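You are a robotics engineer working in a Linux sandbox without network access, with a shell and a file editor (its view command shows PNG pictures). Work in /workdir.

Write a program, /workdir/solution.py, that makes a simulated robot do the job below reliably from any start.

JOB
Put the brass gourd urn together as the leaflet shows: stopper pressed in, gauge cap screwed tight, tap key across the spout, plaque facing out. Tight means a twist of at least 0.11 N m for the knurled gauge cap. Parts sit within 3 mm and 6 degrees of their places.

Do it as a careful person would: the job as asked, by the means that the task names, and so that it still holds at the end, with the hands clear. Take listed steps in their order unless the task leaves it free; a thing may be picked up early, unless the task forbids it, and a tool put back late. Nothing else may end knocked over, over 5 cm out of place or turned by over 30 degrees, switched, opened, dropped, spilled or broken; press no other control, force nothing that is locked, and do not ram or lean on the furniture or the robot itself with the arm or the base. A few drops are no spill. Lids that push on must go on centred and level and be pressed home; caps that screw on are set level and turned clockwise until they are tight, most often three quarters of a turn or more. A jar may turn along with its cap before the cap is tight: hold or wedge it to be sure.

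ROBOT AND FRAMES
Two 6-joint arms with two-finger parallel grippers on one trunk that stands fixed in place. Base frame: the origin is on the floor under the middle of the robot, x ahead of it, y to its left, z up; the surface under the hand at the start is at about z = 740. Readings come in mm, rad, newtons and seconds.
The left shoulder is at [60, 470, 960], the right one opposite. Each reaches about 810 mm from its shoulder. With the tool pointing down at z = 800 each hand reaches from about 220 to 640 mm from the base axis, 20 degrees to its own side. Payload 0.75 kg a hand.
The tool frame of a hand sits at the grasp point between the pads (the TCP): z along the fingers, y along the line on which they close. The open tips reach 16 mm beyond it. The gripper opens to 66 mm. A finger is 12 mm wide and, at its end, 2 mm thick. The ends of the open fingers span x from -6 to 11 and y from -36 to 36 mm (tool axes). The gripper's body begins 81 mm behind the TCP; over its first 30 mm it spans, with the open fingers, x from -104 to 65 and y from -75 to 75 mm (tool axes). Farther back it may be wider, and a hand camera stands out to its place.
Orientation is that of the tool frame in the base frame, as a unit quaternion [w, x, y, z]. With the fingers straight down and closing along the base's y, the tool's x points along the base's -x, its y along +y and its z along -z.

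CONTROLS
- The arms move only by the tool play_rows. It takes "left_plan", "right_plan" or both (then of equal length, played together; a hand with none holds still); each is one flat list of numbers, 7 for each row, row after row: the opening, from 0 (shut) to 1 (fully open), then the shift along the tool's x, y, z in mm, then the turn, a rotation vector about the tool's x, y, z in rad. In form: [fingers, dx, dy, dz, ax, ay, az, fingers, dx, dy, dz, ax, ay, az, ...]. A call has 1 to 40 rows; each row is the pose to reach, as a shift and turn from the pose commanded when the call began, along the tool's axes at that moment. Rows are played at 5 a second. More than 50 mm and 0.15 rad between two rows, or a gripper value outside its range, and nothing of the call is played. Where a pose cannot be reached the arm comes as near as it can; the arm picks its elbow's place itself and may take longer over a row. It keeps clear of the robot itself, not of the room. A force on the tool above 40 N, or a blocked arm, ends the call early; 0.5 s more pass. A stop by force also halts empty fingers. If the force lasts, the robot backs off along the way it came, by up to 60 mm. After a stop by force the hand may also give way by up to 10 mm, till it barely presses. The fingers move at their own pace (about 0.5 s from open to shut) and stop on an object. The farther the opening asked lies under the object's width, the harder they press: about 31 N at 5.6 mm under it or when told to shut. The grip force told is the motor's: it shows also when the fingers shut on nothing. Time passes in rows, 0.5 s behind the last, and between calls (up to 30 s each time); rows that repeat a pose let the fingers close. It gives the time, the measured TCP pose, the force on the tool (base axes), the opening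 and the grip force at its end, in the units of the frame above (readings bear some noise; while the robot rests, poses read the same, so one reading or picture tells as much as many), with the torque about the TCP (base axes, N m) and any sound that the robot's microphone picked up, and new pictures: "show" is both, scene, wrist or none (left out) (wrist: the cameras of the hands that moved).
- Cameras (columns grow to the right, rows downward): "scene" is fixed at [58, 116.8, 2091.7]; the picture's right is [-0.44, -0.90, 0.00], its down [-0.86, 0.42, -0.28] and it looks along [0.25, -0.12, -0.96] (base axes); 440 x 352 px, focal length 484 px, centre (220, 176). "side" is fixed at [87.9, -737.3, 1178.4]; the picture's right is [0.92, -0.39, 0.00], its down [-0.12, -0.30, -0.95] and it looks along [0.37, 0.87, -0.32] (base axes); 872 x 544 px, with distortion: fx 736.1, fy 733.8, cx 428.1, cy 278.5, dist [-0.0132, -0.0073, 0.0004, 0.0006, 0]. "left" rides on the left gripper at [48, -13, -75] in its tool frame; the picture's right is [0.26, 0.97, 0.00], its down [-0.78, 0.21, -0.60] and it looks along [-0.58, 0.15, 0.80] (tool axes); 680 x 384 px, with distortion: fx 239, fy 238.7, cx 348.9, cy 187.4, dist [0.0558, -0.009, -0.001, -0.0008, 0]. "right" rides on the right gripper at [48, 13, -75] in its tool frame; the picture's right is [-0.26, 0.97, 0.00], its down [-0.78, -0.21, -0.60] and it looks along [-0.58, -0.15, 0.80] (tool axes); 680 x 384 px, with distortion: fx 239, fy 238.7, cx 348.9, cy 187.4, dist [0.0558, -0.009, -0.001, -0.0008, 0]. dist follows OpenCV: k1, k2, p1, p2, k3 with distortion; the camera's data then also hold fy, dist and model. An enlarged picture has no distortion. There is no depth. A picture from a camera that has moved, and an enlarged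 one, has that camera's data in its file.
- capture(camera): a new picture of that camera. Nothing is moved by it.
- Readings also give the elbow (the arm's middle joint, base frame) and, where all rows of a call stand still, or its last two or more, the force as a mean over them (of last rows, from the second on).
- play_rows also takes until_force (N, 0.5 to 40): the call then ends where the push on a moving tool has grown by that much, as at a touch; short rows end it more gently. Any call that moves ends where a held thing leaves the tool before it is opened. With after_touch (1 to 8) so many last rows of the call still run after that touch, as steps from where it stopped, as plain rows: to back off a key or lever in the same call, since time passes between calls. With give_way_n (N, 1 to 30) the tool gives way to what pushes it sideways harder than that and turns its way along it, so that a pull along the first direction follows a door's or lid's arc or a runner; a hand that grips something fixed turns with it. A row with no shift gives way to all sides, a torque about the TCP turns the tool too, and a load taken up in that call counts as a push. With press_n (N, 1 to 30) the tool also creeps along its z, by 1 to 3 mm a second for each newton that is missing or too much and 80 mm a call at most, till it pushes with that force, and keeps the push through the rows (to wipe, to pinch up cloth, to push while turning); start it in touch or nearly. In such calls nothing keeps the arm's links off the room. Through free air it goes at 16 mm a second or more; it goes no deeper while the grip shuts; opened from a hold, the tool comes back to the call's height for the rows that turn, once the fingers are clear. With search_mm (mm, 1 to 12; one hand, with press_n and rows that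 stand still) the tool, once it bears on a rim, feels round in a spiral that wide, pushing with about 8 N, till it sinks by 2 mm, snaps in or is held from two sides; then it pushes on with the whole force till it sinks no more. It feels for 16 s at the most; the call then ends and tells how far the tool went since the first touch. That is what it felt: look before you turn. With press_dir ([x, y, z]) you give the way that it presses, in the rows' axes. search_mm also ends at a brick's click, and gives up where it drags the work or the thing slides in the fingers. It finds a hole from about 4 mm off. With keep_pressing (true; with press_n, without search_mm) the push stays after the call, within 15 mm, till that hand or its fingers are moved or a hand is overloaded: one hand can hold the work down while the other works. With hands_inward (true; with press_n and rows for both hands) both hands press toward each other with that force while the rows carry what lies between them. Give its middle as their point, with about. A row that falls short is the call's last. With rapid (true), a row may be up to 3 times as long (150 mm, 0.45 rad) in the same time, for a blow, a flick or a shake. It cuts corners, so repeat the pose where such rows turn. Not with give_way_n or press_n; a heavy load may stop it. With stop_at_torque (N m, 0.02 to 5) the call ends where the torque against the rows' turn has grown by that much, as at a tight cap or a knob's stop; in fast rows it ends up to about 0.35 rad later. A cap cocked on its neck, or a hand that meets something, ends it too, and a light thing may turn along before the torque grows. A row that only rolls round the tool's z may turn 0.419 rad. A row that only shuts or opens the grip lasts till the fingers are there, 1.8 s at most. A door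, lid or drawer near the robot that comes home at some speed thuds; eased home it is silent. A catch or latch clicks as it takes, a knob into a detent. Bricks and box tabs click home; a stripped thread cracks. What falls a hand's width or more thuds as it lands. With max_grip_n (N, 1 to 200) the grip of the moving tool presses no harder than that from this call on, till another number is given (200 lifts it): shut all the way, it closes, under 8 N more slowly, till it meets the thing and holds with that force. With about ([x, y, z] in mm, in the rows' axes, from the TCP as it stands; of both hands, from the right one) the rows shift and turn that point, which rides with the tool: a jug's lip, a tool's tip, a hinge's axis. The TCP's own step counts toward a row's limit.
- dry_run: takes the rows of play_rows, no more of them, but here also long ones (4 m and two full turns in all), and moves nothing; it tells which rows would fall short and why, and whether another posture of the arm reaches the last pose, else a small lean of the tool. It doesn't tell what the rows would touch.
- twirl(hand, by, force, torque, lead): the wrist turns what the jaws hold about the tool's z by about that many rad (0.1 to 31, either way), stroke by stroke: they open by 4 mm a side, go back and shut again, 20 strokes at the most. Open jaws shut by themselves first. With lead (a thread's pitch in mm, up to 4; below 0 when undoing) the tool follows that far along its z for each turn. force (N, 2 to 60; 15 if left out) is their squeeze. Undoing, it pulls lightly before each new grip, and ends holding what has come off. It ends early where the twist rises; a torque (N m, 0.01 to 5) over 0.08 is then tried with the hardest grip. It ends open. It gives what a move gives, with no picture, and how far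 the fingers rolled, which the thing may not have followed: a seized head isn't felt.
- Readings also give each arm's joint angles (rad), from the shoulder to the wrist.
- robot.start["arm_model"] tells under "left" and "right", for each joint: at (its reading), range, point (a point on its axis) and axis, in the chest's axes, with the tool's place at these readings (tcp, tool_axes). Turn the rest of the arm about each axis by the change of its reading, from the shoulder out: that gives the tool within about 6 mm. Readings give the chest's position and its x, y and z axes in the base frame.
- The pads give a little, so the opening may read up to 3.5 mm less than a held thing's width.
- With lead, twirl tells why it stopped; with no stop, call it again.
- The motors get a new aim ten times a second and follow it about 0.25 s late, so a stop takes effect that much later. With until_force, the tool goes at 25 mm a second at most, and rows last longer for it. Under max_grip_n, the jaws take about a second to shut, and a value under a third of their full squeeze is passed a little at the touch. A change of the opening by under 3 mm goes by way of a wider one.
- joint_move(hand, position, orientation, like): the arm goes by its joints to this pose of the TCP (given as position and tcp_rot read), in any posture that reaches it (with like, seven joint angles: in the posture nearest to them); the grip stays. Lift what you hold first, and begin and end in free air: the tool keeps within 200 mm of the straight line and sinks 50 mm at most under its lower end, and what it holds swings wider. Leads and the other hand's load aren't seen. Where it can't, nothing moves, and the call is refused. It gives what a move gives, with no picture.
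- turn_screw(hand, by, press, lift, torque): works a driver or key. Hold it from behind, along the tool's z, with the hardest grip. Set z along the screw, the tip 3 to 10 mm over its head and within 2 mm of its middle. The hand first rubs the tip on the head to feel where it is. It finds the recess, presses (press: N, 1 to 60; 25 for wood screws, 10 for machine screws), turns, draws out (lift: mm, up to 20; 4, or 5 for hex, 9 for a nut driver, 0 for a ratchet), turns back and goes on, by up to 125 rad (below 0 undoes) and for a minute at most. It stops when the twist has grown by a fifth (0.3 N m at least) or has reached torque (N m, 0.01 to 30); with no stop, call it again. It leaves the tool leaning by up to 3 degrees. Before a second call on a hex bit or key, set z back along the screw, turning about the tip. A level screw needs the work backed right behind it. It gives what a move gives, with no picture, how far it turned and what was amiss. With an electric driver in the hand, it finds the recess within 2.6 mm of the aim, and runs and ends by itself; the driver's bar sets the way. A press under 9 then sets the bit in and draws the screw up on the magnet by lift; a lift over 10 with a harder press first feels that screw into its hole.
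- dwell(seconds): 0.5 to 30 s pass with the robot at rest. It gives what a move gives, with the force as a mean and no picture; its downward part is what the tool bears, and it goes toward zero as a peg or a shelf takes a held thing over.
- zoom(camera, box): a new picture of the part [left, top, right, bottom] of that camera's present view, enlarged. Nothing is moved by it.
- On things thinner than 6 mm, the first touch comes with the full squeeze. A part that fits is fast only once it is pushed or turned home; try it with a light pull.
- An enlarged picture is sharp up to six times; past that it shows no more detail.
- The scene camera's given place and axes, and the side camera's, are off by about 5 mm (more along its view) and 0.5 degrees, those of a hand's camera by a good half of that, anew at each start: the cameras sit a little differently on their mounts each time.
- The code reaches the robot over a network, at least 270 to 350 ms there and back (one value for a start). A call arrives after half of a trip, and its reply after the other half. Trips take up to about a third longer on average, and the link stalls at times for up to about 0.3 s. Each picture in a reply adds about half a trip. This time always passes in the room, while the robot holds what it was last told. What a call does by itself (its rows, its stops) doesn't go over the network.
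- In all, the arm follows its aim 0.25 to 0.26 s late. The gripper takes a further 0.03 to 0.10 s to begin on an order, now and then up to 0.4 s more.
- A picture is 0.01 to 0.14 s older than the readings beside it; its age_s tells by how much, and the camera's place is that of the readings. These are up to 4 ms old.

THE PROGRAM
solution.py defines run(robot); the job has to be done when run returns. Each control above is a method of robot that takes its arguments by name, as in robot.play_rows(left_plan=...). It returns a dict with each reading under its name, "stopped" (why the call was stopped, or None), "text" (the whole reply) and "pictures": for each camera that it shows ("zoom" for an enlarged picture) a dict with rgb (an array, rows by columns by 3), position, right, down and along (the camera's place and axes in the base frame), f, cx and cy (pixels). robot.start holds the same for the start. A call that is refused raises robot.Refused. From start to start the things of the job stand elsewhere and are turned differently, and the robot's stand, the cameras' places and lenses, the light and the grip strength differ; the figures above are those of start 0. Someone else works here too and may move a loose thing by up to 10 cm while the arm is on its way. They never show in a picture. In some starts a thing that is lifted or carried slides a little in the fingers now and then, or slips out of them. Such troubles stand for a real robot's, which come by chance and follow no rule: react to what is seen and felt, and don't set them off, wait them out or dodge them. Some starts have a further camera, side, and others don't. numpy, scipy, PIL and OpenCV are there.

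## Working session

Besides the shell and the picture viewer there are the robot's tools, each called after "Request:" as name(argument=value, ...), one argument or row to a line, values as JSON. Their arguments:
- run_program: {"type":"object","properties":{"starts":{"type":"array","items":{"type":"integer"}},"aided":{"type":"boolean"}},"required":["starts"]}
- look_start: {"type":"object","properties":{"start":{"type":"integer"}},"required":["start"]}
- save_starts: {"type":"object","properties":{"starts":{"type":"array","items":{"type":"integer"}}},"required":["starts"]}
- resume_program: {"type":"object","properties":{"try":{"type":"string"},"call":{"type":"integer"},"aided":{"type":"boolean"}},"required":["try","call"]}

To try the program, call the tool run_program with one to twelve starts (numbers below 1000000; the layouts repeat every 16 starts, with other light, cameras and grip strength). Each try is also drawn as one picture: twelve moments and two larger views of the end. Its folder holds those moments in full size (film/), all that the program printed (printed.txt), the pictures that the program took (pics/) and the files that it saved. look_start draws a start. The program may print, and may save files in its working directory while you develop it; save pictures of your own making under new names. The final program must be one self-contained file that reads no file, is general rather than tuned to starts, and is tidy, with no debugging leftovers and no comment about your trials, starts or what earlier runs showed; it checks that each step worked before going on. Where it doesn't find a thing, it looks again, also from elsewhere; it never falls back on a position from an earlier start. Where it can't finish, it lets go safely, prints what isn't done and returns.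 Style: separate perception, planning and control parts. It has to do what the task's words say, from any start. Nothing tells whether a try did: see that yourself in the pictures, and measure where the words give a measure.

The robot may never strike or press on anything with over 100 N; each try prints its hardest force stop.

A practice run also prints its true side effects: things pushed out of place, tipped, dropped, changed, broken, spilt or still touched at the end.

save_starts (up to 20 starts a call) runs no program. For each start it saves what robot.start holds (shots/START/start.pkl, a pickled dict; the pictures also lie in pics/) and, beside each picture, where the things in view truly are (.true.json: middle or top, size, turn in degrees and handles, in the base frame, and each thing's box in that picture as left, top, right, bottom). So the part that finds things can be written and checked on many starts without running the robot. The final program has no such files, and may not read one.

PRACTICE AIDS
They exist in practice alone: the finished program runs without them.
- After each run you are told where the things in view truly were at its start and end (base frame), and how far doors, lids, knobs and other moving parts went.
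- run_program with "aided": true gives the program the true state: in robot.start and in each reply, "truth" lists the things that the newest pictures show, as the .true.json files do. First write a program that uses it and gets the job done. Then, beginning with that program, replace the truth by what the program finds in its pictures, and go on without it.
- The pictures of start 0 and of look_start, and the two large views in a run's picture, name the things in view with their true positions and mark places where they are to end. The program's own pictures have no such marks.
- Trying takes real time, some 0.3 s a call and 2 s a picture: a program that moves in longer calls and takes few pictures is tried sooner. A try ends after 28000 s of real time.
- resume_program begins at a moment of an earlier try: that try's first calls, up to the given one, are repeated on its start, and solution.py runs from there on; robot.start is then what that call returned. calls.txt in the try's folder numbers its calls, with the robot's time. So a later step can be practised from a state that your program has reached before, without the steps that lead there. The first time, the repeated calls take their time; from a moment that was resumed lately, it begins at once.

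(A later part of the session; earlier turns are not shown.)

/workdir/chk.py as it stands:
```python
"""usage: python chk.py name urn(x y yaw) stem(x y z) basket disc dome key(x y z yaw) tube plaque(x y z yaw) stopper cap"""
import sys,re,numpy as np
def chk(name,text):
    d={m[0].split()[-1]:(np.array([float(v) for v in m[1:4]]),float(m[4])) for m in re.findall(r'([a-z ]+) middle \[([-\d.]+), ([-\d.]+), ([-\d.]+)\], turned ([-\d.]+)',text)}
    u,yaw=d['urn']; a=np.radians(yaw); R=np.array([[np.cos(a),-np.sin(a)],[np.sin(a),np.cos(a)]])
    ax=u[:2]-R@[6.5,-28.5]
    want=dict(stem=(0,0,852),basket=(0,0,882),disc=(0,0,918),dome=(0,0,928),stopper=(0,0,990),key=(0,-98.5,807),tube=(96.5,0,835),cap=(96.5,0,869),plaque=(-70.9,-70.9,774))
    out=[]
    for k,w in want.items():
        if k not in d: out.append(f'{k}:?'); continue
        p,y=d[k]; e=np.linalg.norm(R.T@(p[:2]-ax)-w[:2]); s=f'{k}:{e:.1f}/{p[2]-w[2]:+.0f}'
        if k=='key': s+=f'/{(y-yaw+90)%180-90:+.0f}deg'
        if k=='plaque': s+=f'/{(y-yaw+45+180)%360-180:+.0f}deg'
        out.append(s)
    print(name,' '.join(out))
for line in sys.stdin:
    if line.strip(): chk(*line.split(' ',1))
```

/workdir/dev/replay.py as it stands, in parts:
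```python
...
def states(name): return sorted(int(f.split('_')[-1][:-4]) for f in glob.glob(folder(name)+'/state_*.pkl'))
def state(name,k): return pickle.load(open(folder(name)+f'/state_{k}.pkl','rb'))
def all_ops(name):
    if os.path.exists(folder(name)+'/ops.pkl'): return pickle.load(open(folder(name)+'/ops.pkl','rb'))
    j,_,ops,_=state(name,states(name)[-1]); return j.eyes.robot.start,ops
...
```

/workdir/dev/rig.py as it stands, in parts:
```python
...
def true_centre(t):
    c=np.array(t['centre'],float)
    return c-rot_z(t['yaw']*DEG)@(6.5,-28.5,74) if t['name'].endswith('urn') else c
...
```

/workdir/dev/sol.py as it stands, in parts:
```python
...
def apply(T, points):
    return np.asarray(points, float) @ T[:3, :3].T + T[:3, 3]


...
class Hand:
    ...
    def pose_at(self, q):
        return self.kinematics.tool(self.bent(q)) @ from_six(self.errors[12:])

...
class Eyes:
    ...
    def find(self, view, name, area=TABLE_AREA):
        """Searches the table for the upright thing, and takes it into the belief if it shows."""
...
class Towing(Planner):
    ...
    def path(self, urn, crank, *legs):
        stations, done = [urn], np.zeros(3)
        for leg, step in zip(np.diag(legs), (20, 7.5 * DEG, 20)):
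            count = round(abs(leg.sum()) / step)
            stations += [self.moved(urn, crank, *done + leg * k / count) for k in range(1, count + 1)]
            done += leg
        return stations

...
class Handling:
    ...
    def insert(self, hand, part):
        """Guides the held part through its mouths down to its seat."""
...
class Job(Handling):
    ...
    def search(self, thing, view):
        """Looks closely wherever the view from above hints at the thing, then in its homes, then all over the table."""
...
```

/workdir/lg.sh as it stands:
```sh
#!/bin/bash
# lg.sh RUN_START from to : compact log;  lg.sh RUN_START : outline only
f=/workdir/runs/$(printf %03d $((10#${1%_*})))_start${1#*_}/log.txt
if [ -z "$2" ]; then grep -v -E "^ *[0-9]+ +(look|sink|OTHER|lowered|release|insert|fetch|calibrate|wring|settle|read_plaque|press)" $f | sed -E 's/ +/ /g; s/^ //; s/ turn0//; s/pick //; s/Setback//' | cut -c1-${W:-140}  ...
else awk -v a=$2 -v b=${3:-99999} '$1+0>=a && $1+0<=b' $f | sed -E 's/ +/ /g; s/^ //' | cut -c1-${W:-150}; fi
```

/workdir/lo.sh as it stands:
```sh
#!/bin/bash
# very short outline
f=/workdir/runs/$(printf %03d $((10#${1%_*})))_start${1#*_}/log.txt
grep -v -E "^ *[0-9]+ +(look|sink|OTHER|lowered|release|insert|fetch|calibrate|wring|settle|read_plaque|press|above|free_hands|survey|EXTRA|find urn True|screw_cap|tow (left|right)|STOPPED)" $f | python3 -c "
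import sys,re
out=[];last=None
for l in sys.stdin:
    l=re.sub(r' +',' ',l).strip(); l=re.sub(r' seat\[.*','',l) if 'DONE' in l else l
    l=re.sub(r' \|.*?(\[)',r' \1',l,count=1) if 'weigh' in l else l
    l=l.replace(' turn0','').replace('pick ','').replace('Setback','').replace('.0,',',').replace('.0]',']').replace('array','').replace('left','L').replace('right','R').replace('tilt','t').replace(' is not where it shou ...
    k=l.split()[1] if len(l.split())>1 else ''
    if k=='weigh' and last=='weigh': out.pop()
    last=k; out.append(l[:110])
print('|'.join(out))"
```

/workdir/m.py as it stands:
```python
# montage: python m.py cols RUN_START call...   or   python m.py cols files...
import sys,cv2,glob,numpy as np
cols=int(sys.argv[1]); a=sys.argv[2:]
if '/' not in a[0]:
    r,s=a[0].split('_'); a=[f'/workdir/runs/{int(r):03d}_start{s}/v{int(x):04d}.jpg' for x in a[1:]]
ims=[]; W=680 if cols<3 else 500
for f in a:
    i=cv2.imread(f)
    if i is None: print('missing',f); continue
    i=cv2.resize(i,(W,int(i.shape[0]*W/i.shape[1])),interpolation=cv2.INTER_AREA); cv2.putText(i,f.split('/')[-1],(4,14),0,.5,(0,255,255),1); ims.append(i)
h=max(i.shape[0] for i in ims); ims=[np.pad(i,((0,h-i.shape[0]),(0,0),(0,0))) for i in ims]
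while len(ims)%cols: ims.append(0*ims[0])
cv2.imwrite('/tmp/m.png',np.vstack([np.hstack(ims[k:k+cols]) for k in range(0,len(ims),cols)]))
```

Request:
run_program(
  starts=[220,223,228,217],
  aided=true,
)

```text
start 220: the program ran to its end; ended at 1242 s after 716 calls; force stops 0; side effects: none; picture: runs/054_start220/film.png
truly, at the start (base frame, mm): brass gourd urn middle [487.0, 113.0, 814.0], turned -87.0 degrees; riser stem middle [547.0, 314.0, 822.0], turned -135.0 degrees; herb basket middle [322.0, 83.0, 767.0], turned -102.0 degrees; spreader disc middle [457.0, 287.0, 748.0], turned 33.0 degrees; brass dome middle [590.0, -100.0, 792.0], turned 85.0 degrees; tap key middle [334.0, -25.0, 767.0], turned -90.0 degrees; sight tube middle [334.0, -125.0, 789.0], turned 90.0 degrees; red tea plaque middle [334.0, 160.0, 766.0], turned -90.0 degrees; brass stopper middle [451.0, -105.0, 759.0], turned -2.0 degrees; knurled gauge cap middle [402.0, -42.0, 758.0], turned -4.0 degrees; yellow packet middle [374.0, 405.0, 749.0], turned -86.0 degrees; green packet middle [459.0, 405.0, 749.0], turned -90.0 degrees
truly, at the end (base frame, mm): brass gourd urn middle [479.0, 107.0, 814.0], turned -97.0 degrees; riser stem middle [507.0, 110.0, 852.0], turned 139.0 degrees; herb basket middle [508.0, 109.0, 882.0], turned -88.0 degrees; spreader disc middle [508.0, 110.0, 918.0], turned -41.0 degrees; brass dome middle [508.0, 110.0, 928.0], turned 11.0 degrees; tap key middle [411.0, 121.0, 807.0], turned -97.0 degrees; sight tube middle [496.0, 15.0, 835.0], turned 142.0 degrees; red tea plaque middle [446.0, 187.0, 774.0], turned -142.0 degrees; brass stopper middle [508.0, 110.0, 990.0], turned 1.0 degrees; knurled gauge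 cap middle [496.0, 14.0, 869.0], turned 40.0 degrees; yellow packet middle [374.0, 405.0, 749.0], turned -86.0 degrees; red gift box right front ear middle [389.0, 504.0, 741.0], turned to -0.0 degrees (shut 90.0, open 0.0); green packet middle [459.0, 405.0, 749.0], turned -90.0 degrees; red gift box inner wall middle [335.0, 630.0, 741.0], turned to -0.0 degrees (shut 90.0, open 0.0); red gift box wall top middle [363.0, 630.0, 741.0], turned to -0.0 degrees (shut 90.0, open 0.0); red gift box right side middle [484.0, 504.0, 741.0], turned to 0.0 degrees (shut 90.0, open 0.0)
truly, parts that move: red gift box right front ear turns from 90 (shut) to 0 (open) degrees: -0 at the start, -0 to -0 on the way, -0 at the end; red gift box inner wall turns from 90 (shut) to 0 (open) degrees: -0 at the start, -0 to -0 on the way, -0 at the end; red gift box right side turns from 90 (shut) to 0 (open) degrees: 0 at the start, 0 to 0 on the way, 0 at the end; red gift box wall top turns from 90 (shut) to 0 (open) degrees: -0 at the start, -0 to -0 on the way, -0 at the end; red gift box right back ear turns from 90 (shut) to 0 (open) degrees: 0 at the start, 0 to 0 on the way, 0 at the end
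The urn is put together.

start 223: the program ran to its end; ended at 1325 s after 725 calls; force stops 0; side effects: none; picture: runs/054_start223/film.png
truly, at the start (base frame, mm): brass gourd urn middle [501.0, 66.0, 814.0], turned -91.0 degrees; riser stem middle [546.0, 273.0, 822.0], turned 7.0 degrees; herb basket middle [468.0, 253.0, 767.0], turned 36.0 degrees; spreader disc middle [382.0, 263.0, 748.0], turned -85.0 degrees; brass dome middle [579.0, -111.0, 792.0], turned 94.0 degrees; tap key middle [334.0, -25.0, 767.0], turned -90.0 degrees; sight tube middle [334.0, -125.0, 789.0], turned 90.0 degrees; red tea plaque middle [334.0, 160.0, 766.0], turned -90.0 degrees; brass stopper middle [398.0, -99.0, 759.0], turned 148.0 degrees; knurled gauge cap middle [396.0, -157.0, 758.0], turned 74.0 degrees; yellow packet middle [374.0, 405.0, 749.0], turned -86.0 degrees; green packet middle [459.0, 405.0, 749.0], turned -90.0 degrees; blue packet middle [544.0, 405.0, 749.0], turned -94.0 degrees; red gift box right front ear middle [389.0, 504.0, 741.0], turned to -0.0 degrees (shut 90.0, open 0.0); red gift box right side middle [484.0, 504.0, 741.0], turned to 0.0 degrees (shut 90.0, open 0.0); orange tin middle [629.0, 410.0, 749.0], turned -90.0 degrees
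truly, at the end (base frame, mm): brass gourd urn middle [494.0, 51.0, 814.0], turned -114.0 degrees; riser stem middle [521.0, 44.0, 852.0], turned -39.0 degrees; herb basket middle [521.0, 44.0, 882.0], turned -70.0 degrees; spreader disc middle [521.0, 44.0, 918.0], turned 180.0 degrees; brass dome middle [522.0, 45.0, 928.0], turned 98.0 degrees; tap key middle [432.0, 84.0, 807.0], turned -115.0 degrees; sight tube middle [483.0, -42.0, 835.0], turned 174.0 degrees; red tea plaque middle [487.0, 137.0, 774.0], turned -159.0 degrees; brass stopper middle [522.0, 45.0, 990.0], turned 173.0 degrees; knurled gauge cap middle [483.0, -43.0, 869.0], turned -30.0 degrees; yellow packet middle [374.0, 405.0, 749.0], turned -86.0 degrees; red gift box right front ear middle [389.0, 504.0, 741.0], turned to -0.0 degrees (shut 90.0, open 0.0); green packet middle [459.0, 405.0, 749.0], turned -90.0 degrees; red gift box inner wall middle [335.0, 630.0, 741.0], turned to -0.0 degrees (shut 90.0, open 0.0); red gift box wall top middle [363.0, 630.0, 741.0], turned to -0.0 degrees (shut 90.0, open 0.0); red gift box right side middle [484.0, 504.0, 741.0], turned to 0.0 degrees (shut 90.0, open 0.0)
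truly, parts that move: red gift box right front ear turns from 90 (shut) to 0 (open) degrees: -0 at the start, -0 to -0 on the way, -0 at the end; red gift box right side turns from 90 (shut) to 0 (open) degrees: 0 at the start, 0 to 0 on the way, 0 at the end; red gift box inner wall turns from 90 (shut) to 0 (open) degrees: -0 at the start, -0 to -0 on the way, -0 at the end; red gift box wall top turns from 90 (shut) to 0 (open) degrees: -0 at the start, -0 to -0 on the way, -0 at the end; red gift box right back ear turns from 90 (shut) to 0 (open) degrees: 0 at the start, 0 to 0 on the way, 0 at the end
Setback: the fingers do not get round the cap
Setback: the fingers do not get round the cap
The urn is put together.

start 228: the program ran to its end; ended at 1205 s after 639 calls; force stops 0; side effects: none; picture: runs/054_start228/film.png
truly, at the start (base frame, mm): brass gourd urn middle [436.0, 19.0, 814.0], turned -90.0 degrees; riser stem middle [462.0, 178.0, 822.0], turned 3.0 degrees; herb basket middle [561.0, 230.0, 767.0], turned 95.0 degrees; spreader disc middle [336.0, 189.0, 748.0], turned -150.0 degrees; brass dome middle [583.0, -169.0, 792.0], turned 77.0 degrees; tap key middle [284.0, -75.0, 767.0], turned -90.0 degrees; sight tube middle [284.0, -175.0, 789.0], turned 90.0 degrees; red tea plaque middle [284.0, 110.0, 766.0], turned -90.0 degrees; brass stopper middle [429.0, -194.0, 759.0], turned -31.0 degrees; knurled gauge cap middle [626.0, 11.0, 758.0], turned -47.0 degrees; yellow packet middle [324.0, 355.0, 749.0], turned -86.0 degrees; green packet middle [409.0, 355.0, 749.0], turned -90.0 degrees; blue packet middle [494.0, 355.0, 749.0], turned -94.0 degrees; red gift box right front ear middle [339.0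, 454.0, 741.0], turned to -0.0 degrees (shut 90.0, open 0.0)
truly, at the end (base frame, mm): brass gourd urn middle [389.0, 25.0, 814.0], turned -149.0 degrees; riser stem middle [410.0, 5.0, 852.0], turned -83.0 degrees; herb basket middle [409.0, 5.0, 882.0], turned 27.0 degrees; spreader disc middle [409.0, 5.0, 918.0], turned 134.0 degrees; brass dome middle [409.0, 4.0, 928.0], turned 84.0 degrees; tap key middle [359.0, 87.0, 807.0], turned -148.0 degrees; sight tube middle [327.0, -46.0, 835.0], turned 171.0 degrees; red tea plaque middle [434.0, 100.0, 774.0], turned 166.0 degrees; brass stopper middle [409.0, 4.0, 990.0], turned -136.0 degrees; knurled gauge cap middle [327.0, -46.0, 869.0], turned 2.0 degrees; yellow packet middle [324.0, 355.0, 749.0], turned -86.0 degrees; red gift box right front ear middle [339.0, 454.0, 741.0], turned to -0.0 degrees (shut 90.0, open 0.0); green packet middle [409.0, 355.0, 749.0], turned -90.0 degrees; red gift box inner wall middle [285.0, 580.0, 741.0], turned to -0.0 degrees (shut 90.0, open 0.0); red gift box wall top middle [312.0, 580.0, 741.0], turned to -0.0 degrees (shut 90.0, open 0.0); red gift box right side middle [434.0, 454.0, 741.0], turned to 0.0 degrees (shut 90.0, open 0.0)
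truly, parts that move: red gift box right front ear turns from 90 (shut) to 0 (open) degrees: -0 at the start, -0 to -0 on the way, -0 at the end; red gift box right side turns from 90 (shut) to 0 (open) degrees: 0 at the start, 0 to 0 on the way, 0 at the end; red gift box inner wall turns from 90 (shut) to 0 (open) degrees: -0 at the start, -0 to -0 on the way, -0 at the end; red gift box wall top turns from 90 (shut) to 0 (open) degrees: -0 at the start, -0 to -0 on the way, -0 at the end; red gift box right back ear turns from 90 (shut) to 0 (open) degrees: 0 at the start, 0 to 0 on the way, 0 at the end; red gift box right lid wing turns from 90 (shut) to 0 (open) degrees: 0 at the start, 0 to 0 on the way, 0 at the end; red gift box front wall turns from 90 (shut) to 0 (open) degrees: -0 at the start, -0 to -0 on the way, -0 at the end
The urn is put together.

start 217: the program ran to its end; ended at 1078 s after 631 calls; force stops 0; side effects: none; picture: runs/054_start217/film.png
truly, at the start (base frame, mm): brass gourd urn middle [520.0, 113.0, 814.0], turned -172.0 degrees; riser stem middle [612.0, 298.0, 822.0], turned 108.0 degrees; herb basket middle [486.0, 293.0, 767.0], turned 7.0 degrees; spreader disc middle [386.0, 367.0, 748.0], turned 164.0 degrees; brass dome middle [524.0, -76.0, 792.0], turned -171.0 degrees; tap key middle [334.0, 25.0, 767.0], turned -90.0 degrees; sight tube middle [334.0, -75.0, 789.0], turned 90.0 degrees; red tea plaque middle [334.0, 210.0, 766.0], turned -90.0 degrees; brass stopper middle [345.0, 90.0, 759.0], turned 77.0 degrees; knurled gauge cap middle [286.0, 111.0, 758.0], turned 106.0 degrees; yellow packet middle [374.0, 455.0, 749.0], turned -86.0 degrees; green packet middle [459.0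, 455.0, 749.0], turned -90.0 degrees; blue packet middle [544.0, 455.0, 749.0], turned -94.0 degrees; red gift box right front ear middle [389.0, 554.0, 741.0], turned to -0.0 degrees (shut 90.0, open 0.0)
truly, at the end (base frame, mm): brass gourd urn middle [472.0, 94.0, 814.0], turned -140.0 degrees; riser stem middle [496.0, 77.0, 852.0], turned 88.0 degrees; herb basket middle [496.0, 77.0, 882.0], turned 17.0 degrees; spreader disc middle [496.0, 77.0, 918.0], turned 123.0 degrees; brass dome middle [495.0, 77.0, 928.0], turned -175.0 degrees; tap key middle [432.0, 151.0, 807.0], turned -140.0 degrees; sight tube middle [422.0, 14.0, 835.0], turned 119.0 degrees; red tea plaque middle [504.0, 175.0, 774.0], turned 175.0 degrees; brass stopper middle [495.0, 77.0, 990.0], turned 53.0 degrees; knurled gauge cap middle [422.0, 15.0, 869.0], turned -175.0 degrees; yellow packet middle [374.0, 455.0, 749.0], turned -86.0 degrees; red gift box right front ear middle [389.0, 554.0, 741.0], turned to -0.0 degrees (shut 90.0, open 0.0); green packet middle [459.0, 455.0, 749.0], turned -90.0 degrees; red gift box right side middle [484.0, 554.0, 741.0], turned to 0.0 degrees (shut 90.0, open 0.0); red gift box inner wall middle [335.0, 680.0, 741.0], turned to -0.0 degrees (shut 90.0, open 0.0); blue packet middle [544.0, 455.0, 749.0], turned -94.0 degrees
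truly, parts that move: red gift box right front ear turns from 90 (shut) to 0 (open) degrees: -0 at the start, -0 to -0 on the way, -0 at the end; red gift box right side turns from 90 (shut) to 0 (open) degrees: 0 at the start, 0 to 0 on the way, 0 at the end; red gift box inner wall turns from 90 (shut) to 0 (open) degrees: -0 at the start, -0 to -0 on the way, -0 at the end; red gift box right back ear turns from 90 (shut) to 0 (open) degrees: 0 at the start, 0 to 0 on the way, 0 at the end; red gift box right lid wing turns from 90 (shut) to 0 (open) degrees: 0 at the start, 0 to 0 on the way, 0 at the end
The urn is put together.
```

```bash
cd /workdir; python chk.py <<'EOF'
220 brass gourd urn middle [479.0, 107.0, 814.0], turned -97.0 degrees; riser stem middle [507.0, 110.0, 852.0], turned 139.0 degrees; herb basket middle [508.0, 109.0, 882.0], turned -88.0 degrees; spreader disc middle [508.0, 110.0, 918.0], turned -41.0 degrees; brass dome middle [508.0, 110.0, 928.0], turned 11.0 degrees; tap key middle [411.0, 121.0, 807.0], turned -97.0 degrees; sight tube middle [496.0, 15.0, 835.0], turned 142.0 degrees; red tea plaque middle [446.0, 187.0, 774.0], turned -142.0 degrees; brass stopper middle [508.0, 110.0, 990.0], turned 1.0 degrees; knurled gauge cap middle [496.0, 14.0, 869.0], turned 40.0 degrees
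223 brass gourd urn middle [494.0, 51.0, 814.0], turned -114.0 degrees; riser stem middle [521.0, 44.0, 852.0], turned -39.0 degrees; herb basket middle [521.0, 44.0, 882.0], turned -70.0 degrees; spreader disc middle [521.0, 44.0, 918.0], turned 180.0 degrees; brass dome middle [522.0, 45.0, 928.0], turned 98.0 degrees; tap key middle [432.0, 84.0, 807.0], turned -115.0 degrees; sight tube middle [483.0, -42.0, 835.0], turned 174.0 degrees; red tea plaque middle [487.0, 137.0, 774.0], turned -159.0 degrees; brass stopper middle [522.0, 45.0, 990.0], turned 173.0 degrees; knurled gauge cap middle [483.0, -43.0, 869.0], turned -30.0 degrees
228 brass gourd urn middle [389.0, 25.0, 814.0], turned -149.0 degrees; riser stem middle [410.0, 5.0, 852.0], turned -83.0 degrees; herb basket middle [409.0, 5.0, 882.0], turned 27.0 degrees; spreader disc middle [409.0, 5.0, 918.0], turned 134.0 degrees; brass dome middle [409.0, 4.0, 928.0], turned 84.0 degrees; tap key middle [359.0, 87.0, 807.0], turned -148.0 degrees; sight tube middle [327.0, -46.0, 835.0], turned 171.0 degrees; red tea plaque middle [434.0, 100.0, 774.0], turned 166.0 degrees; brass stopper middle [409.0, 4.0, 990.0], turned -136.0 degrees; knurled gauge cap middle [327.0, -46.0, 869.0], turned 2.0 degrees
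217 brass gourd urn middle [472.0, 94.0, 814.0], turned -140.0 degrees; riser stem middle [496.0, 77.0, 852.0], turned 88.0 degrees; herb basket middle [496.0, 77.0, 882.0], turned 17.0 degrees; spreader disc middle [496.0, 77.0, 918.0], turned 123.0 degrees; brass dome middle [495.0, 77.0, 928.0], turned -175.0 degrees; tap key middle [432.0, 151.0, 807.0], turned -140.0 degrees; sight tube middle [422.0, 14.0, 835.0], turned 119.0 degrees; red tea plaque middle [504.0, 175.0, 774.0], turned 175.0 degrees; brass stopper middle [495.0, 77.0, 990.0], turned 53.0 degrees; knurled gauge cap middle [422.0, 15.0, 869.0], turned -175.0 degrees
EOF
for s in 220 223 228 217; do echo "== $s"; ./lo.sh 54_$s; done
```

```text
220 stem:1.1/+0 basket:1.0/+0 disc:0.1/+0 dome:0.1/+0 stopper:0.1/+0 key:1.2/+0/+0deg tube:0.9/+0 cap:0.4/+0 plaque:2.0/+0/+0deg
223 stem:2.2/+0 basket:2.2/+0 disc:2.2/+0 dome:0.8/+0 stopper:0.8/+0 key:1.6/+0/-1deg tube:0.9/+0 cap:0.5/+0 plaque:2.0/+0/+0deg
228 stem:1.3/+0 basket:1.1/+0 disc:1.1/+0 dome:0.3/+0 stopper:0.3/+0 key:1.4/+0/+1deg tube:0.5/+0 cap:0.5/+0 plaque:1.3/+0/+0deg
217 stem:1.0/+0 basket:1.0/+0 disc:1.0/+0 dome:0.7/+0 stopper:0.7/+0 key:0.8/+0/+0deg tube:0.7/+0 cap:0.9/+0 plaque:1.2/+0/+0deg
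== 220
27 stem L q1.00 t28|94 DONE stem|94 basket L q1.00 t28|146 DONE basket|146 disc L q1.00 t28|184 DONE disc|184 detour 0.38 (([580., -80.]), 'lean0')|184 dome R q1.00 t28|200 set_aside R|220 dome L q0.36 t58|283 DONE dome|283 stopper L q0.86 t38|315 DONE stopper|315 key L q1.00 t28|363 DONE key|363 tube R q0.90 t49|420 DONE tube|420 cap R q0.91 t38|653 DONE cap|653 plaque L q0.69 t49|688 DONE plaque|688 review|688 inspect dome|699 inspect key|714 leave|716 end sim 1242.3 real 1363 setbacks 0 L []
== 223
17 find cap False [0. 0. 0.] 0 0.75 0.10 0.38 0.51 0.00|17 search cap|17 identify cap|21 weigh -1 s0.42 l93 h-176 [366.4 431.1 754.3] true ([396, -157, 758], 0)|21 identify cap|29 weigh 50 s0.83 l0 h-75 [400.7 -154.5 758.5] true ([396, -157, 758], 0)|41 stem L q0.96 t32|104 DONE stem|104 basket L q1.00 t28|169 DONE basket|169 disc L q1.00 t23|203 DONE disc|203 dome R q0.68 t63|265 DONE dome|265 stopper L q0.97 t32|299 DONE stopper|301 key L q1.00 t28|334 DONE key|334 tube R q0.97 t28|386 DONE tube|386 cap R q1.00 t28|449 !! ('the fingers do not get round the cap')|596 !! ('the fingers do not get round the cap')|663 DONE cap|663 plaque L q0.84 t28|697 DONE plaque|697 review|697 inspect dome|710 inspect key|723 leave|725 end sim 1324.4 real 1427 setbacks 2 L []
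== 228
30 stem L q0.97 t28|92 DONE stem|92 basket L q1.00 t28|144 DONE basket|144 disc L q1.00 t28|177 DONE disc|177 dome R q0.91 t38|236 DONE dome|236 stopper R q0.91 t38|274 DONE stopper|280 tow plan turn -60 to [420.5 5.3] -151 109|323 key L q0.87 t23|360 DONE key|360 tube R q1.00 t16|405 DONE tube|405 cap L q0.37 t53|574 DONE cap|574 plaque L q1.00 t28|611 DONE plaque|611 review|611 inspect dome|624 inspect key|637 leave|639 end sim 1204.6 real 1366 setbacks 0 L []
== 217
29 stem L q0.97 t28|89 DONE stem|89 basket L q1.00 t28|139 DONE basket|139 disc L q1.00 t28|177 DONE disc|177 dome L q0.82 t45|234 DONE dome|234 stopper L q1.00 t28|268 DONE stopper|270 tow plan turn 30 to [507. 76.4] -143 59|312 key L q0.79 t23|347 DONE key|347 tube L q1.00 t16|393 DONE tube|393 cap R q1.00 t28|563 DONE cap|563 plaque L q0.91 t28|603 DONE plaque|603 review|603 inspect dome|616 inspect key|629 leave|631 end sim 1078.0 real 1180 setbacks 0 L []
```

```bash
cd /workdir; ./lg.sh 54_223 428 470; echo ...; ./lg.sh 54_223 575 612; echo; ./lg.sh 54_220 360 380
```

```text
428 look urn.65 tube.83 cap.69 dH0.4 seat[0.1 0.1 4.8][0 0] in[3 0 1] t28/-0 e[0.1 -0.6 0.3]
428 lowered 0.5
431 sink 3:-1.7 2:-1.6 2:-3.1 2:-3.4
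432 look urn.62 tube.82 cap.65! dH0.4 seat[-0.1 0.4 4.4][0 0] in[3 0 2] t28/-0 e[0.6 -0.4 -0.1]
432 lowered 0.1
432 release right
435 look urn.60 cap.84 dH1.2 seat[-0.1 0.6 3.5][0 0] e[0.6 -0.4 -1.1]
436 OTHER urn.65! dome.63 cap.39 dH0.1 seat[-0.1 0.6 3.5][0 0] e[9.1 -0.1 -1.1]
436 screw_cap
438 look urn.68 dome.71 cap.07 dH1.4 seat[-0.1 0.6 3.5][0 0] e[10.3 -0.1 -1.1]
439 OTHER urn.58 dome.65 cap.48 dH0.1 seat[-0.2 0.6 3.3][0 0] e[10.7 -0. -1.2]
443 look urn.58 dome.79 key.30 cap.06 dH0.3 seat[-0.2 0.7 3.3][0 0] e[10.6 -0. -1.3]
444 OTHER urn.56 dome.62 cap.51 dH0.1 seat[-0.2 0.7 3.3][0 0] e[10.7 -0. -1.3]
446 look urn.59 dome.74 key.26 cap.08 dH0.3 seat[-0.1 0.7 3.3][0 0] e[10.7 -0. -1.3]
447 OTHER urn.54 dome.62 cap.60 dH0.0 seat[-0.2 0.7 3.3][0 0] e[10.8 0. -1.3]
449 settle [-2.2 -4. -18.1]
449 !! Setback('the fingers do not get round the cap')
449 free_hands
452 survey
466 above urn.65! rack.89 stand.74 leaflet.90
466 read_plaque
466 screw_cap
468 look urn.73 dome.61 key.80 cap.79 dH1.0 seat[-0.2 0.5 3.4][0 0] e[0.6 -0.4 -1.2]
469 OTHER urn.71 dome.68 cap.84 dH1.1 seat[-0.1 0.4 3.5][0 0] e[0.3 -0.5 -1.1]
...
576 wring 4 -90 h1.2 true93
579 look urn.65 dome.50 key.80 cap.79 dH0.7 seat[0.1 -0. 0.9][0 0] e[0.1 -0.6 0.3]
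588 wring 27 -90 h0.9 true84
590 look urn.50 tube.77 cap.74 dH1.0 seat[-0. -0.1 0.3][0 0] e[-2.5 -0. -0.2]
591 OTHER urn.60 dome.63 cap.72 dH0.9 seat[-0.1 -0. 0.2][0 0] e[-1. -0.1 -0.4]
593 look urn.61 dome.54 key.79 cap.80 dH1.3 seat[-0.1 -0. 0.3][0 0] e[-0.9 -0.2 -0.3]
596 settle [-0.5 -0.3 -8.1]
596 !! Setback('the fingers do not get round the cap')
596 free_hands
599 survey

362 look urn.66 key.90 dH0.1 seat[-0.1 0.5 -0.1][0 0 0] e[0.2 -0.3 0.1]
363 OTHER urn.63 dome.47 key- stand.65 dH0.1 seat[-0.1 0.5 -0.1][0 0 0] e[0.2 -0.3 0.1]
363 DONE key seat[-0.1 0.5 -0.1][0 0 0] e[0.2 -0.3 0.1]
363 read_plaque
363 fetch tube
363 pick tube right q0.90 tilt49 turn0
368 look tube.86! dH2.2
369 OTHER urn.66 rack.89 tube- dH0.4
372 look tube.78 dH1.5
376 look tube.81 dH0.3
379 look rack.88 tube.82 dH3.0
```

```bash
cd /workdir; cat > /tmp/h3.py <<'EOF'
import sys; sys.path.insert(0,'/workdir/dev')
from replay import *
name,a,b=sys.argv[1],int(sys.argv[2]),int(sys.argv[3])
start,ops=all_ops(name)
for o in ops:
    if o[0]=='pic' and a<=o[1]<=b and o[5]:
        t=o[5]; print(o[1],o[2],' '.join(f"{k}:{t[k]['centre']}/{t[k]['yaw']}" for k in ('urn','cap') if k in t), true_centre(t['urn']) if 'urn' in t else '')
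EOF
python /tmp/h3.py 54_223 425 470; python /tmp/h3.py 54_223 576 620; python m.py 3 54_223 435 436 438 439 590 593
```

```text
425 zoom urn:[501.0, 66.0, 814.0]/-91.0 cap:[528.0, -24.0, 883.0]/-7.0 [529.6  72.  740. ]
428 zoom urn:[501.0, 66.0, 814.0]/-91.0 cap:[528.0, -24.0, 873.0]/-7.0 [529.6  72.  740. ]
432 zoom urn:[501.0, 66.0, 814.0]/-91.0 cap:[528.0, -24.0, 873.0]/-4.0 [529.6  72.  740. ]
435 zoom urn:[501.0, 66.0, 814.0]/-91.0 cap:[528.0, -24.0, 873.0]/-4.0 [529.6  72.  740. ]
436 zoom urn:[501.0, 66.0, 814.0]/-91.0 cap:[528.0, -24.0, 873.0]/-4.0 [529.6  72.  740. ]
438 zoom urn:[501.0, 66.0, 814.0]/-91.0 cap:[528.0, -24.0, 873.0]/-4.0 [529.6  72.  740. ]
439 zoom urn:[501.0, 66.0, 814.0]/-91.0 cap:[528.0, -24.0, 873.0]/-4.0 [529.6  72.  740. ]
443 zoom urn:[501.0, 66.0, 814.0]/-91.0 cap:[528.0, -24.0, 873.0]/-4.0 [529.6  72.  740. ]
444 zoom urn:[501.0, 66.0, 814.0]/-91.0 cap:[528.0, -24.0, 873.0]/-4.0 [529.6  72.  740. ]
446 zoom urn:[501.0, 66.0, 814.0]/-91.0 cap:[528.0, -24.0, 873.0]/-4.0 [529.6  72.  740. ]
447 zoom urn:[501.0, 66.0, 814.0]/-91.0 cap:[528.0, -24.0, 873.0]/-4.0 [529.6  72.  740. ]
455 scene urn:[501.0, 66.0, 814.0]/-91.0 cap:[528.0, -24.0, 873.0]/-4.0 [529.6  72.  740. ]
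456 zoom urn:[501.0, 66.0, 814.0]/-91.0 cap:[528.0, -24.0, 873.0]/-4.0 [529.6  72.  740. ]
457 zoom urn:[501.0, 66.0, 814.0]/-91.0 cap:[528.0, -24.0, 873.0]/-4.0 [529.6  72.  740. ]
458 zoom urn:[501.0, 66.0, 814.0]/-91.0 cap:[528.0, -24.0, 873.0]/-4.0 [529.6  72.  740. ]
459 zoom urn:[501.0, 66.0, 814.0]/-91.0 cap:[528.0, -24.0, 873.0]/-4.0 [529.6  72.  740. ]
460 zoom urn:[501.0, 66.0, 814.0]/-91.0 cap:[528.0, -24.0, 873.0]/-4.0 [529.6  72.  740. ]
461 zoom urn:[501.0, 66.0, 814.0]/-91.0 cap:[528.0, -24.0, 873.0]/-4.0 [529.6  72.  740. ]
462 zoom urn:[501.0, 66.0, 814.0]/-91.0 cap:[528.0, -24.0, 873.0]/-4.0 [529.6  72.  740. ]
463 zoom urn:[501.0, 66.0, 814.0]/-91.0 cap:[528.0, -24.0, 873.0]/-4.0 [529.6  72.  740. ]
464 zoom urn:[501.0, 66.0, 814.0]/-91.0 cap:[528.0, -24.0, 873.0]/-4.0 [529.6  72.  740. ]
465 zoom urn:[501.0, 66.0, 814.0]/-91.0 cap:[528.0, -24.0, 873.0]/-4.0 [529.6  72.  740. ]
466 zoom urn:[501.0, 66.0, 814.0]/-91.0 cap:[528.0, -24.0, 873.0]/-4.0 [529.6  72.  740. ]
468 zoom urn:[501.0, 66.0, 814.0]/-91.0 cap:[528.0, -24.0, 873.0]/-4.0 [529.6  72.  740. ]
469 zoom urn:[501.0, 66.0, 814.0]/-91.0 cap:[528.0, -24.0, 873.0]/-4.0 [529.6  72.  740. ]
579 zoom urn:[495.0, 60.0, 814.0]/-99.0 cap:[509.0, -33.0, 869.0]/-6.0 [524.2  62.  740. ]
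590 zoom urn:[495.0, 60.0, 814.0]/-99.0 cap:[509.0, -33.0, 869.0]/-15.0 [524.2  62.  740. ]
591 zoom urn:[495.0, 60.0, 814.0]/-99.0 cap:[509.0, -33.0, 869.0]/-15.0 [524.2  62.  740. ]
593 zoom urn:[495.0, 60.0, 814.0]/-99.0 cap:[509.0, -33.0, 869.0]/-15.0 [524.2  62.  740. ]
602 scene urn:[495.0, 60.0, 814.0]/-99.0 cap:[509.0, -33.0, 869.0]/-15.0 [524.2  62.  740. ]
603 zoom urn:[495.0, 60.0, 814.0]/-99.0 cap:[509.0, -33.0, 869.0]/-15.0 [524.2  62.  740. ]
604 zoom urn:[495.0, 60.0, 814.0]/-99.0 cap:[509.0, -33.0, 869.0]/-15.0 [524.2  62.  740. ]
605 zoom urn:[495.0, 60.0, 814.0]/-99.0 cap:[509.0, -33.0, 869.0]/-15.0 [524.2  62.  740. ]
606 zoom urn:[495.0, 60.0, 814.0]/-99.0 cap:[509.0, -33.0, 869.0]/-15.0 [524.2  62.  740. ]
607 zoom urn:[495.0, 60.0, 814.0]/-99.0 cap:[509.0, -33.0, 869.0]/-15.0 [524.2  62.  740. ]
608 zoom urn:[495.0, 60.0, 814.0]/-99.0 cap:[509.0, -33.0, 869.0]/-15.0 [524.2  62.  740. ]
609 zoom urn:[495.0, 60.0, 814.0]/-99.0 cap:[509.0, -33.0, 869.0]/-15.0 [524.2  62.  740. ]
610 zoom urn:[495.0, 60.0, 814.0]/-99.0 cap:[509.0, -33.0, 869.0]/-15.0 [524.2  62.  740. ]
611 zoom urn:[495.0, 60.0, 814.0]/-99.0 cap:[509.0, -33.0, 869.0]/-15.0 [524.2  62.  740. ]
612 zoom urn:[495.0, 60.0, 814.0]/-99.0 cap:[509.0, -33.0, 869.0]/-15.0 [524.2  62.  740. ]
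613 zoom urn:[495.0, 60.0, 814.0]/-99.0 cap:[509.0, -33.0, 869.0]/-15.0 [524.2  62.  740. ]
615 zoom urn:[495.0, 60.0, 814.0]/-99.0 cap:[509.0, -33.0, 869.0]/-15.0 [524.2  62.  740. ]
616 zoom urn:[495.0, 60.0, 814.0]/-99.0 cap:[509.0, -33.0, 869.0]/-15.0 [524.2  62.  740. ]
619 zoom urn:[495.0, 60.0, 814.0]/-99.0 cap:[509.0, -33.0, 869.0]/-15.0 [524.2  62.  740. ]
```

View /tmp/m.png

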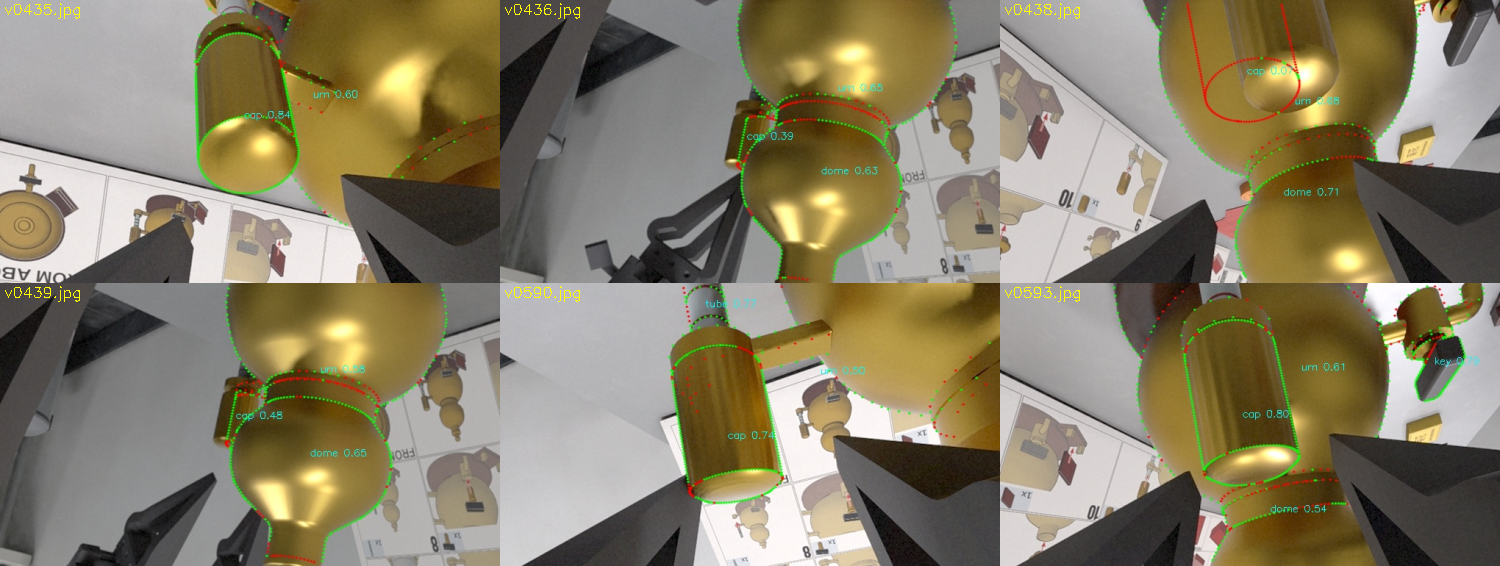

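```bash
cd /workdir; echo "--- OTHER urn mishaps"; grep -H -E "OTHER.* urn\.[0-9]+!" runs/04[0-6]*/log.txt runs/054*/log.txt | sed -E 's/ +/ /g; s/runs\///; s/\/log.txt//' | cut -c1-170; echo "--- own urn mishaps"; grep -H -E " look.* urn\.[0-9]+!" runs/04[2-6]*/log.txt runs/054*/log.txt | sed -E 's/ +/ /g; s/runs\///; s/\/log.txt//' | cut -c1-170 | head -30
cat > /tmp/h4.py <<'EOF'
import glob,re
print('--- overruled')
for f in sorted(glob.glob('/workdir/runs/04[0-6]*/log.txt')+glob.glob('/workdir/runs/054*/log.txt')):
    L=[' '.join(l.split()) for l in open(f)]; cur=None
    for a,b in zip(L,L[1:]):
        m=re.search(r'pick (\w+)',a)
        if m: cur=m[1]
        if ' look ' in a and ' OTHER ' in b and cur:
            s=re.search(cur+r'\.(\d+)',a); t=re.search(cur+r'\.(\d+)',b)
            if s and t and int(s[1])<42 and int(t[1])>=42: print(f.split('/')[-2],a[:120],'||',cur,t[1],b[b.find(' e['):])
EOF
python /tmp/h4.py
```

```text
--- OTHER urn mishaps
042_start22: 267 OTHER urn.63! rack.91 dome.74 key.85 stopper- dH0.5
042_start28: 368 OTHER urn.68! dome.65 key- dH0.1 seat[-0.3 1.7 41.8][0 0 0] in[0 1 2] t29/2 e[-1.5 -1.6 0.1]
043_start35: 110 OTHER urn.77! stem.09 basket.64! disc.81! dH6.9
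043_start35: 123 OTHER urn.76! stem.41! dome.89! basket.71! dH2.5
043_start47: 25 OTHER urn.78! dome.81 cap.30 dH0.1 seat[-0. 0. -0.][0 0] e[125.4 132.7 110.4]
046_start221: 762 OTHER urn.73! dome.78 cap- dH0.6 seat[0.1 -0.2 0.2][0 0] e[14.6 -3.9 -0.2]
054_start217: 105 OTHER urn.67! dome.86 basket.69 dH0.3 in[0 0 1] t29/-1
054_start217: 248 OTHER urn.69! rack.86 tube.87 stopper- dH0.1 in[-1 0 1] t28/1
054_start220: 471 OTHER urn.70! dome.62 cap.38 dH0.1 seat[-0.4 0.4 4.1][0 0] e[9.2 0.9 -0.4]
054_start223: 436 OTHER urn.65! dome.63 cap.39 dH0.1 seat[-0.1 0.6 3.5][0 0] e[9.1 -0.1 -1.1]
--- own urn mishaps
043_start35: 25 look Jaws.86 urn.60! stem.41! dome.19 basket.24 dH28.3
046_start221: 741 look urn.69! rack.96 dome.92 plaque.86 key.83 cap.78 dH0.8 seat[0.1 -0.2 0.2][0 0] e[0.4 0.9 -0.2]
054_start217: 243 look urn.86! rack.75 cap.86 stopper.79 dH0.5
054_start223: 633 look urn.38! tube.15 cap.69 dH2.2 seat[0. 0.1 0.2][0 0] e[0.2 -0. -0.4]
054_start223: 647 look urn.46! tube- cap.73 dH0.4 seat[-0. 0.1 -0.1][0 0] e[-0. 0.2 -0.7]
--- overruled
040_start20 249 look urn- dome.39 dH0.0 seat[-3.8 3.1 0.5][2 -2] in[2 0 1] t38/0 e[1.3 2.8 0.5] || dome 70  e[0.2 2. 0.5]
040_start28 493 look urn.54! dome.71 tube.27 dH5.0 seat[-1.1 8.9 1.7][4 -2] e[7.9 -2.8 -7.4] || tube 51  e[2.5 -1.6 -1.6]
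040_start28 498 look urn.63 dome.72 tube.12 dH0.3 seat[-2.2 5. 7.6][3 -3] e[2.5 -1.6 -1.6] || tube 45  e[2.3 -1.5 -1.4]
040_start30 234 look urn- dome.35 dH0.0 seat[4.8 -4.3 1.1][-2 2] in[1 0 0] t37/-1 e[1.2 2.9 1.1] || dome 71  e[-0.9 1.5 1.1]
054_start223 438 look urn.68 dome.71 cap.07 dH1.4 seat[-0.1 0.6 3.5][0 0] e[10.3 -0.1 -1.1] || cap 48  e[10.7 -0. -1.2]
054_start223 443 look urn.58 dome.79 key.30 cap.06 dH0.3 seat[-0.2 0.7 3.3][0 0] e[10.6 -0. -1.3] || cap 51  e[10.7 -0. -1.3]
054_start223 446 look urn.59 dome.74 key.26 cap.08 dH0.3 seat[-0.1 0.7 3.3][0 0] e[10.7 -0. -1.3] || cap 60  e[10.8 0. -1.3]
```

```bash
cd /workdir; cat > /tmp/h5.py <<'EOF'
import sys; sys.path.insert(0,'/workdir/dev')
from replay import *
name,a,b=sys.argv[1],int(sys.argv[2]),int(sys.argv[3])
start,ops=all_ops(name); job=state(name,states(name)[-1])[0]
for o in ops:
    if o[0]=='take' and a<=o[1]<=b:
        h=job.eyes.hands[o[2]]; T=h.pose_at(o[3]); print(o[1],o[2],apply(T,PAD),'tilt',round(np.arccos(-T[2,2])/DEG,1),'head',round(np.arctan2(T[1,2],T[0,2])/DEG),'q',np.round(o[3]/DEG,1),o[4])
EOF
python /tmp/h5.py 54_223 555 640; sed -n 330,360p src/i_handling.py
```

```text
556 right [518.2 -33.1 882.9] tilt 45.8 head 84 q [ 34.   43.1  67.6  48.1  48.  -76.6] 42.9
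557 right [516.8 -32.9 879.9] tilt 45.6 head 84 q [ 34.2  43.1  68.2  48.1  47.4 -76.6] 42.9
558 right [517.4 -33.7 879.5] tilt 45.6 head 84 q [ 34.2  43.   68.4  48.2  47.1 -76.6] 26.0
559 right [518.  -33.6 880. ] tilt 45.8 head 65 q [ 38.3  37.3  79.2  43.5  28.3 -59.7] 26.0
560 right [517.6 -33.4 880.4] tilt 46.0 head 47 q [ 43.3  35.   83.6  12.3  16.1 -14.9] 26.0
561 right [517.1 -33.6 880.4] tilt 45.6 head 29 q [ 48.7  35.9  81.5 -37.1  22.9  48.7] 26.0
562 right [517.1 -34.  880.3] tilt 45.3 head 11 q [ 53.3  40.3  73.3 -48.   40.2  72.5] 26.0
563 right [517.3 -34.5 879.9] tilt 45.5 head -8 q [ 56.3  48.3  58.2 -48.1  59.9  83.6] 26.0
564 right [517.1 -28.  885. ] tilt 45.9 head -6 q [ 56.7  48.3  57.4 -48.2  59.5  83.6] 42.9
565 right [518.8 -32.  890.7] tilt 46.2 head 83 q [ 34.3  42.1  68.1  47.9  47.1 -75.7] 42.9
567 right [515.2 -33.8 881.5] tilt 46.1 head 83 q [ 34.3  42.2  69.9  49.2  46.2 -77.5] 42.9
568 right [516.3 -33.4 883.4] tilt 45.8 head 83 q [ 34.4  42.2  69.4  48.3  46.3 -76.2] 42.9
569 right [515.9 -33.5 881.6] tilt 46.0 head 83 q [ 34.4  42.2  69.8  48.8  45.8 -76.7] 42.9
570 right [515.1 -33.7 880.7] tilt 45.9 head 83 q [ 34.4  42.1  70.1  48.9  45.8 -76.8] 42.9
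571 right [515.5 -34.1 880.9] tilt 46.0 head 83 q [ 34.3  42.1  70.1  49.   45.8 -77. ] 25.0
572 right [515.9 -33.9 881.4] tilt 46.2 head 64 q [ 38.5  36.6  80.4  44.4  27.3 -59.9] 25.0
573 right [516.1 -33.9 881.6] tilt 46.2 head 46 q [43.7 34.5 84.2  8.2 15.6 -9.9] 25.0
574 right [515.4 -33.9 881.6] tilt 46.2 head 28 q [ 49.2  35.6  82.2 -40.6  23.1  52.9] 25.0
575 right [515.5 -34.3 881.5] tilt 45.9 head 10 q [ 53.7  40.2  73.4 -49.5  41.   74.8] 25.0
576 right [515.9 -35.  880.9] tilt 45.8 head -9 q [ 56.6  48.6  57.6 -48.5  61.1  84.5] 25.0
577 right [514.4 -26.9 884.7] tilt 46.3 head -7 q [ 57.1  48.6  57.1 -48.7  60.4  84.5] 42.9
578 right [516.  -32.9 888.5] tilt 46.0 head 82 q [ 34.6  41.4  69.9  48.2  45.6 -75.7] 42.9
580 right [514.1 -34.  882.3] tilt 46.2 head 82 q [ 34.5  41.4  71.2  49.4  44.7 -77.3] 42.9
581 right [514.2 -34.3 881.5] tilt 46.2 head 82 q [ 34.5  41.4  71.3  49.5  44.6 -77.5] 42.9
582 right [513.8 -34.8 880.5] tilt 46.2 head 82 q [ 34.5  41.4  71.6  49.7  44.4 -77.8] 42.9
583 right [514.1 -35.  880.5] tilt 46.2 head 82 q [ 34.4  41.4  71.6  49.8  44.4 -77.8] 26.0
584 right [514.3 -35.1 881.3] tilt 46.4 head 63 q [ 38.7  36.1  81.5  44.9  26.2 -60.9] 25.0
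585 right [513.3 -35.7 881.9] tilt 46.2 head 46 q [44.  33.9 85.3  5.8 14.9 -7.7] 25.7
586 right [514.2 -34.3 882.1] tilt 46.5 head 27 q [ 49.6  35.5  82.4 -43.   23.6  55.5] 25.5
587 right [514.8 -34.5 882.5] tilt 46.5 head 9 q [ 54.1  40.3  73.5 -51.   41.6  75.9] 26.0
588 right [517.6 -35.8 882.7] tilt 46.5 head -9 q [ 56.7  48.7  57.4 -49.3  61.4  85.3] 25.2
589 right [511.3 -26.6 886.7] tilt 46.8 head -8 q [ 57.7  48.7  56.8 -49.4  61.7  85.3] 43.2
592 right [512.9 -32.7 888.3] tilt 45.8 head 81 q [ 35.   40.5  71.4  47.9  44.2 -74.1] 43.2
594 right [514.  -33.6 886.6] tilt 46.2 head 80 q [ 34.8  40.6  71.9  49.   43.6 -75.7] 43.2
595 right [513.1 -34.3 884. ] tilt 46.2 head 80 q [ 34.8  40.6  72.5  49.4  43.3 -76.2] 43.2
596 right [513.7 -34.  886.8] tilt 46.0 head 81 q [ 34.8  40.6  71.6  48.5  44.2 -75.3] 43.2
597 left [ 282.3  427.7 1031.2] tilt 34.7 head -62 q [ 20.6 -34.5 131.9 -37.7  80.9  91.4] 56.2
598 right [514.1 -34.  886.5] tilt 46.0 head 81 q [ 34.8  40.7  71.6  48.5  44.1 -75.2] 43.2
599 right [514.8 -34.  914.6] tilt 44.8 head 81 q [ 34.8  39.2  68.   43.6  48.3 -67.9] 43.2
600 right [ 284.3 -427.7 1030.8] tilt 34.5 head 62 q [-18.6 -34.1 131.3  34.3  79.1 -85.9] 43.2
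601 right [ 283.6 -428.4 1030.7] tilt 34.5 head 62 q [-18.9 -34.1 131.3  34.3  79.4 -86.1] 43.2
614 right [514.3 -32.8 923.3] tilt 38.6 head 99 q [ 34.   49.8  43.7  36.2  72.5 -72.2] 43.2
617 right [513.5 -36.4 902.7] tilt 38.4 head 100 q [ 33.8  50.   47.3  37.   70.  -74.8] 43.2
618 right [512.9 -34.8 905.4] tilt 38.5 head 100 q [ 33.9  50.   46.8  36.9  70.3 -73.9] 43.2
620 right [511.9 -36.2 901.5] tilt 38.3 head 100 q [ 33.9  49.9  47.5  37.   70.1 -74.6] 43.2
621 right [512.8 -34.9 905.2] tilt 38.6 head 100 q [ 33.9  49.9  46.9  37.   70.3 -74. ] 43.2
622 right [512.5 -34.3 885. ] tilt 38.8 head 98 q [ 34.   50.   50.8  38.   66.2 -76.8] 43.2
624 right [512.8 -34.7 884.5] tilt 38.7 head 99 q [ 33.9  50.7  49.4  37.9  67.5 -76.7] 43.2
625 right [511.7 -34.8 879.2] tilt 38.5 head 99 q [ 34.   50.7  50.4  37.9  66.6 -76.7] 43.2
626 right [512.6 -35.3 878.6] tilt 38.6 head 99 q [ 33.9  50.7  50.6  38.1  66.4 -77. ] 25.5
627 right [512.2 -32.9 879.1] tilt 38.7 head 78 q [ 37.   41.8  67.5  35.3  46.  -62.1] 25.5
628 right [511.8 -31.4 879.3] tilt 39.0 head 59 q [ 41.3  37.3  75.8  21.7  31.3 -33.6] 24.4
629 right [511.6 -32.5 879.7] tilt 39.2 head 39 q [46.1 36.2 77.9 -9.1 27.3 13. ] 22.9
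630 right [515.2 -35.2 879.8] tilt 39.2 head 20 q [ 50.4  38.9  72.8 -32.   37.6  50.9] 21.1
631 right [520.1 -40.9 880.2] tilt 39.2 head -2 q [ 53.5  45.6  60.3 -39.2  56.   72.1] 18.5
632 right [514.4 -35.4 880.1] tilt 39.2 head -1 q [ 54.2  45.6  60.3 -39.2  56.1  72.3] 43.4
635 right [497.9 -39.1 882. ] tilt 38.4 head 92 q [ 35.3  43.4  63.7  38.4  56.8 -73.5] 43.4
637 right [498.2 -39.9 882.3] tilt 38.4 head 92 q [ 35.2  43.4  63.7  38.4  57.  -73.5] 43.4
638 right [498.4 -39.9 882.4] tilt 38.4 head 92 q [ 35.2  43.4  63.6  38.4  57.  -73.5] 43.4
639 right [498.  -40.  880.4] tilt 38.5 head 92 q [ 35.2  43.5  64.   38.7  56.6 -74.1] 43.4
640 right [499.  -40.3 880.8] tilt 38.9 head 92 q [ 35.   43.4  64.1  39.2  56.4 -74.5] 25.5
            self.swing(hand, cap.pose @ hold.grasp, cap.pose[:3, 3], angle, 0, pace=1.0)
            self.close_in(cap, hold)
        self.withdraw(hand, cap)
        return tight
```

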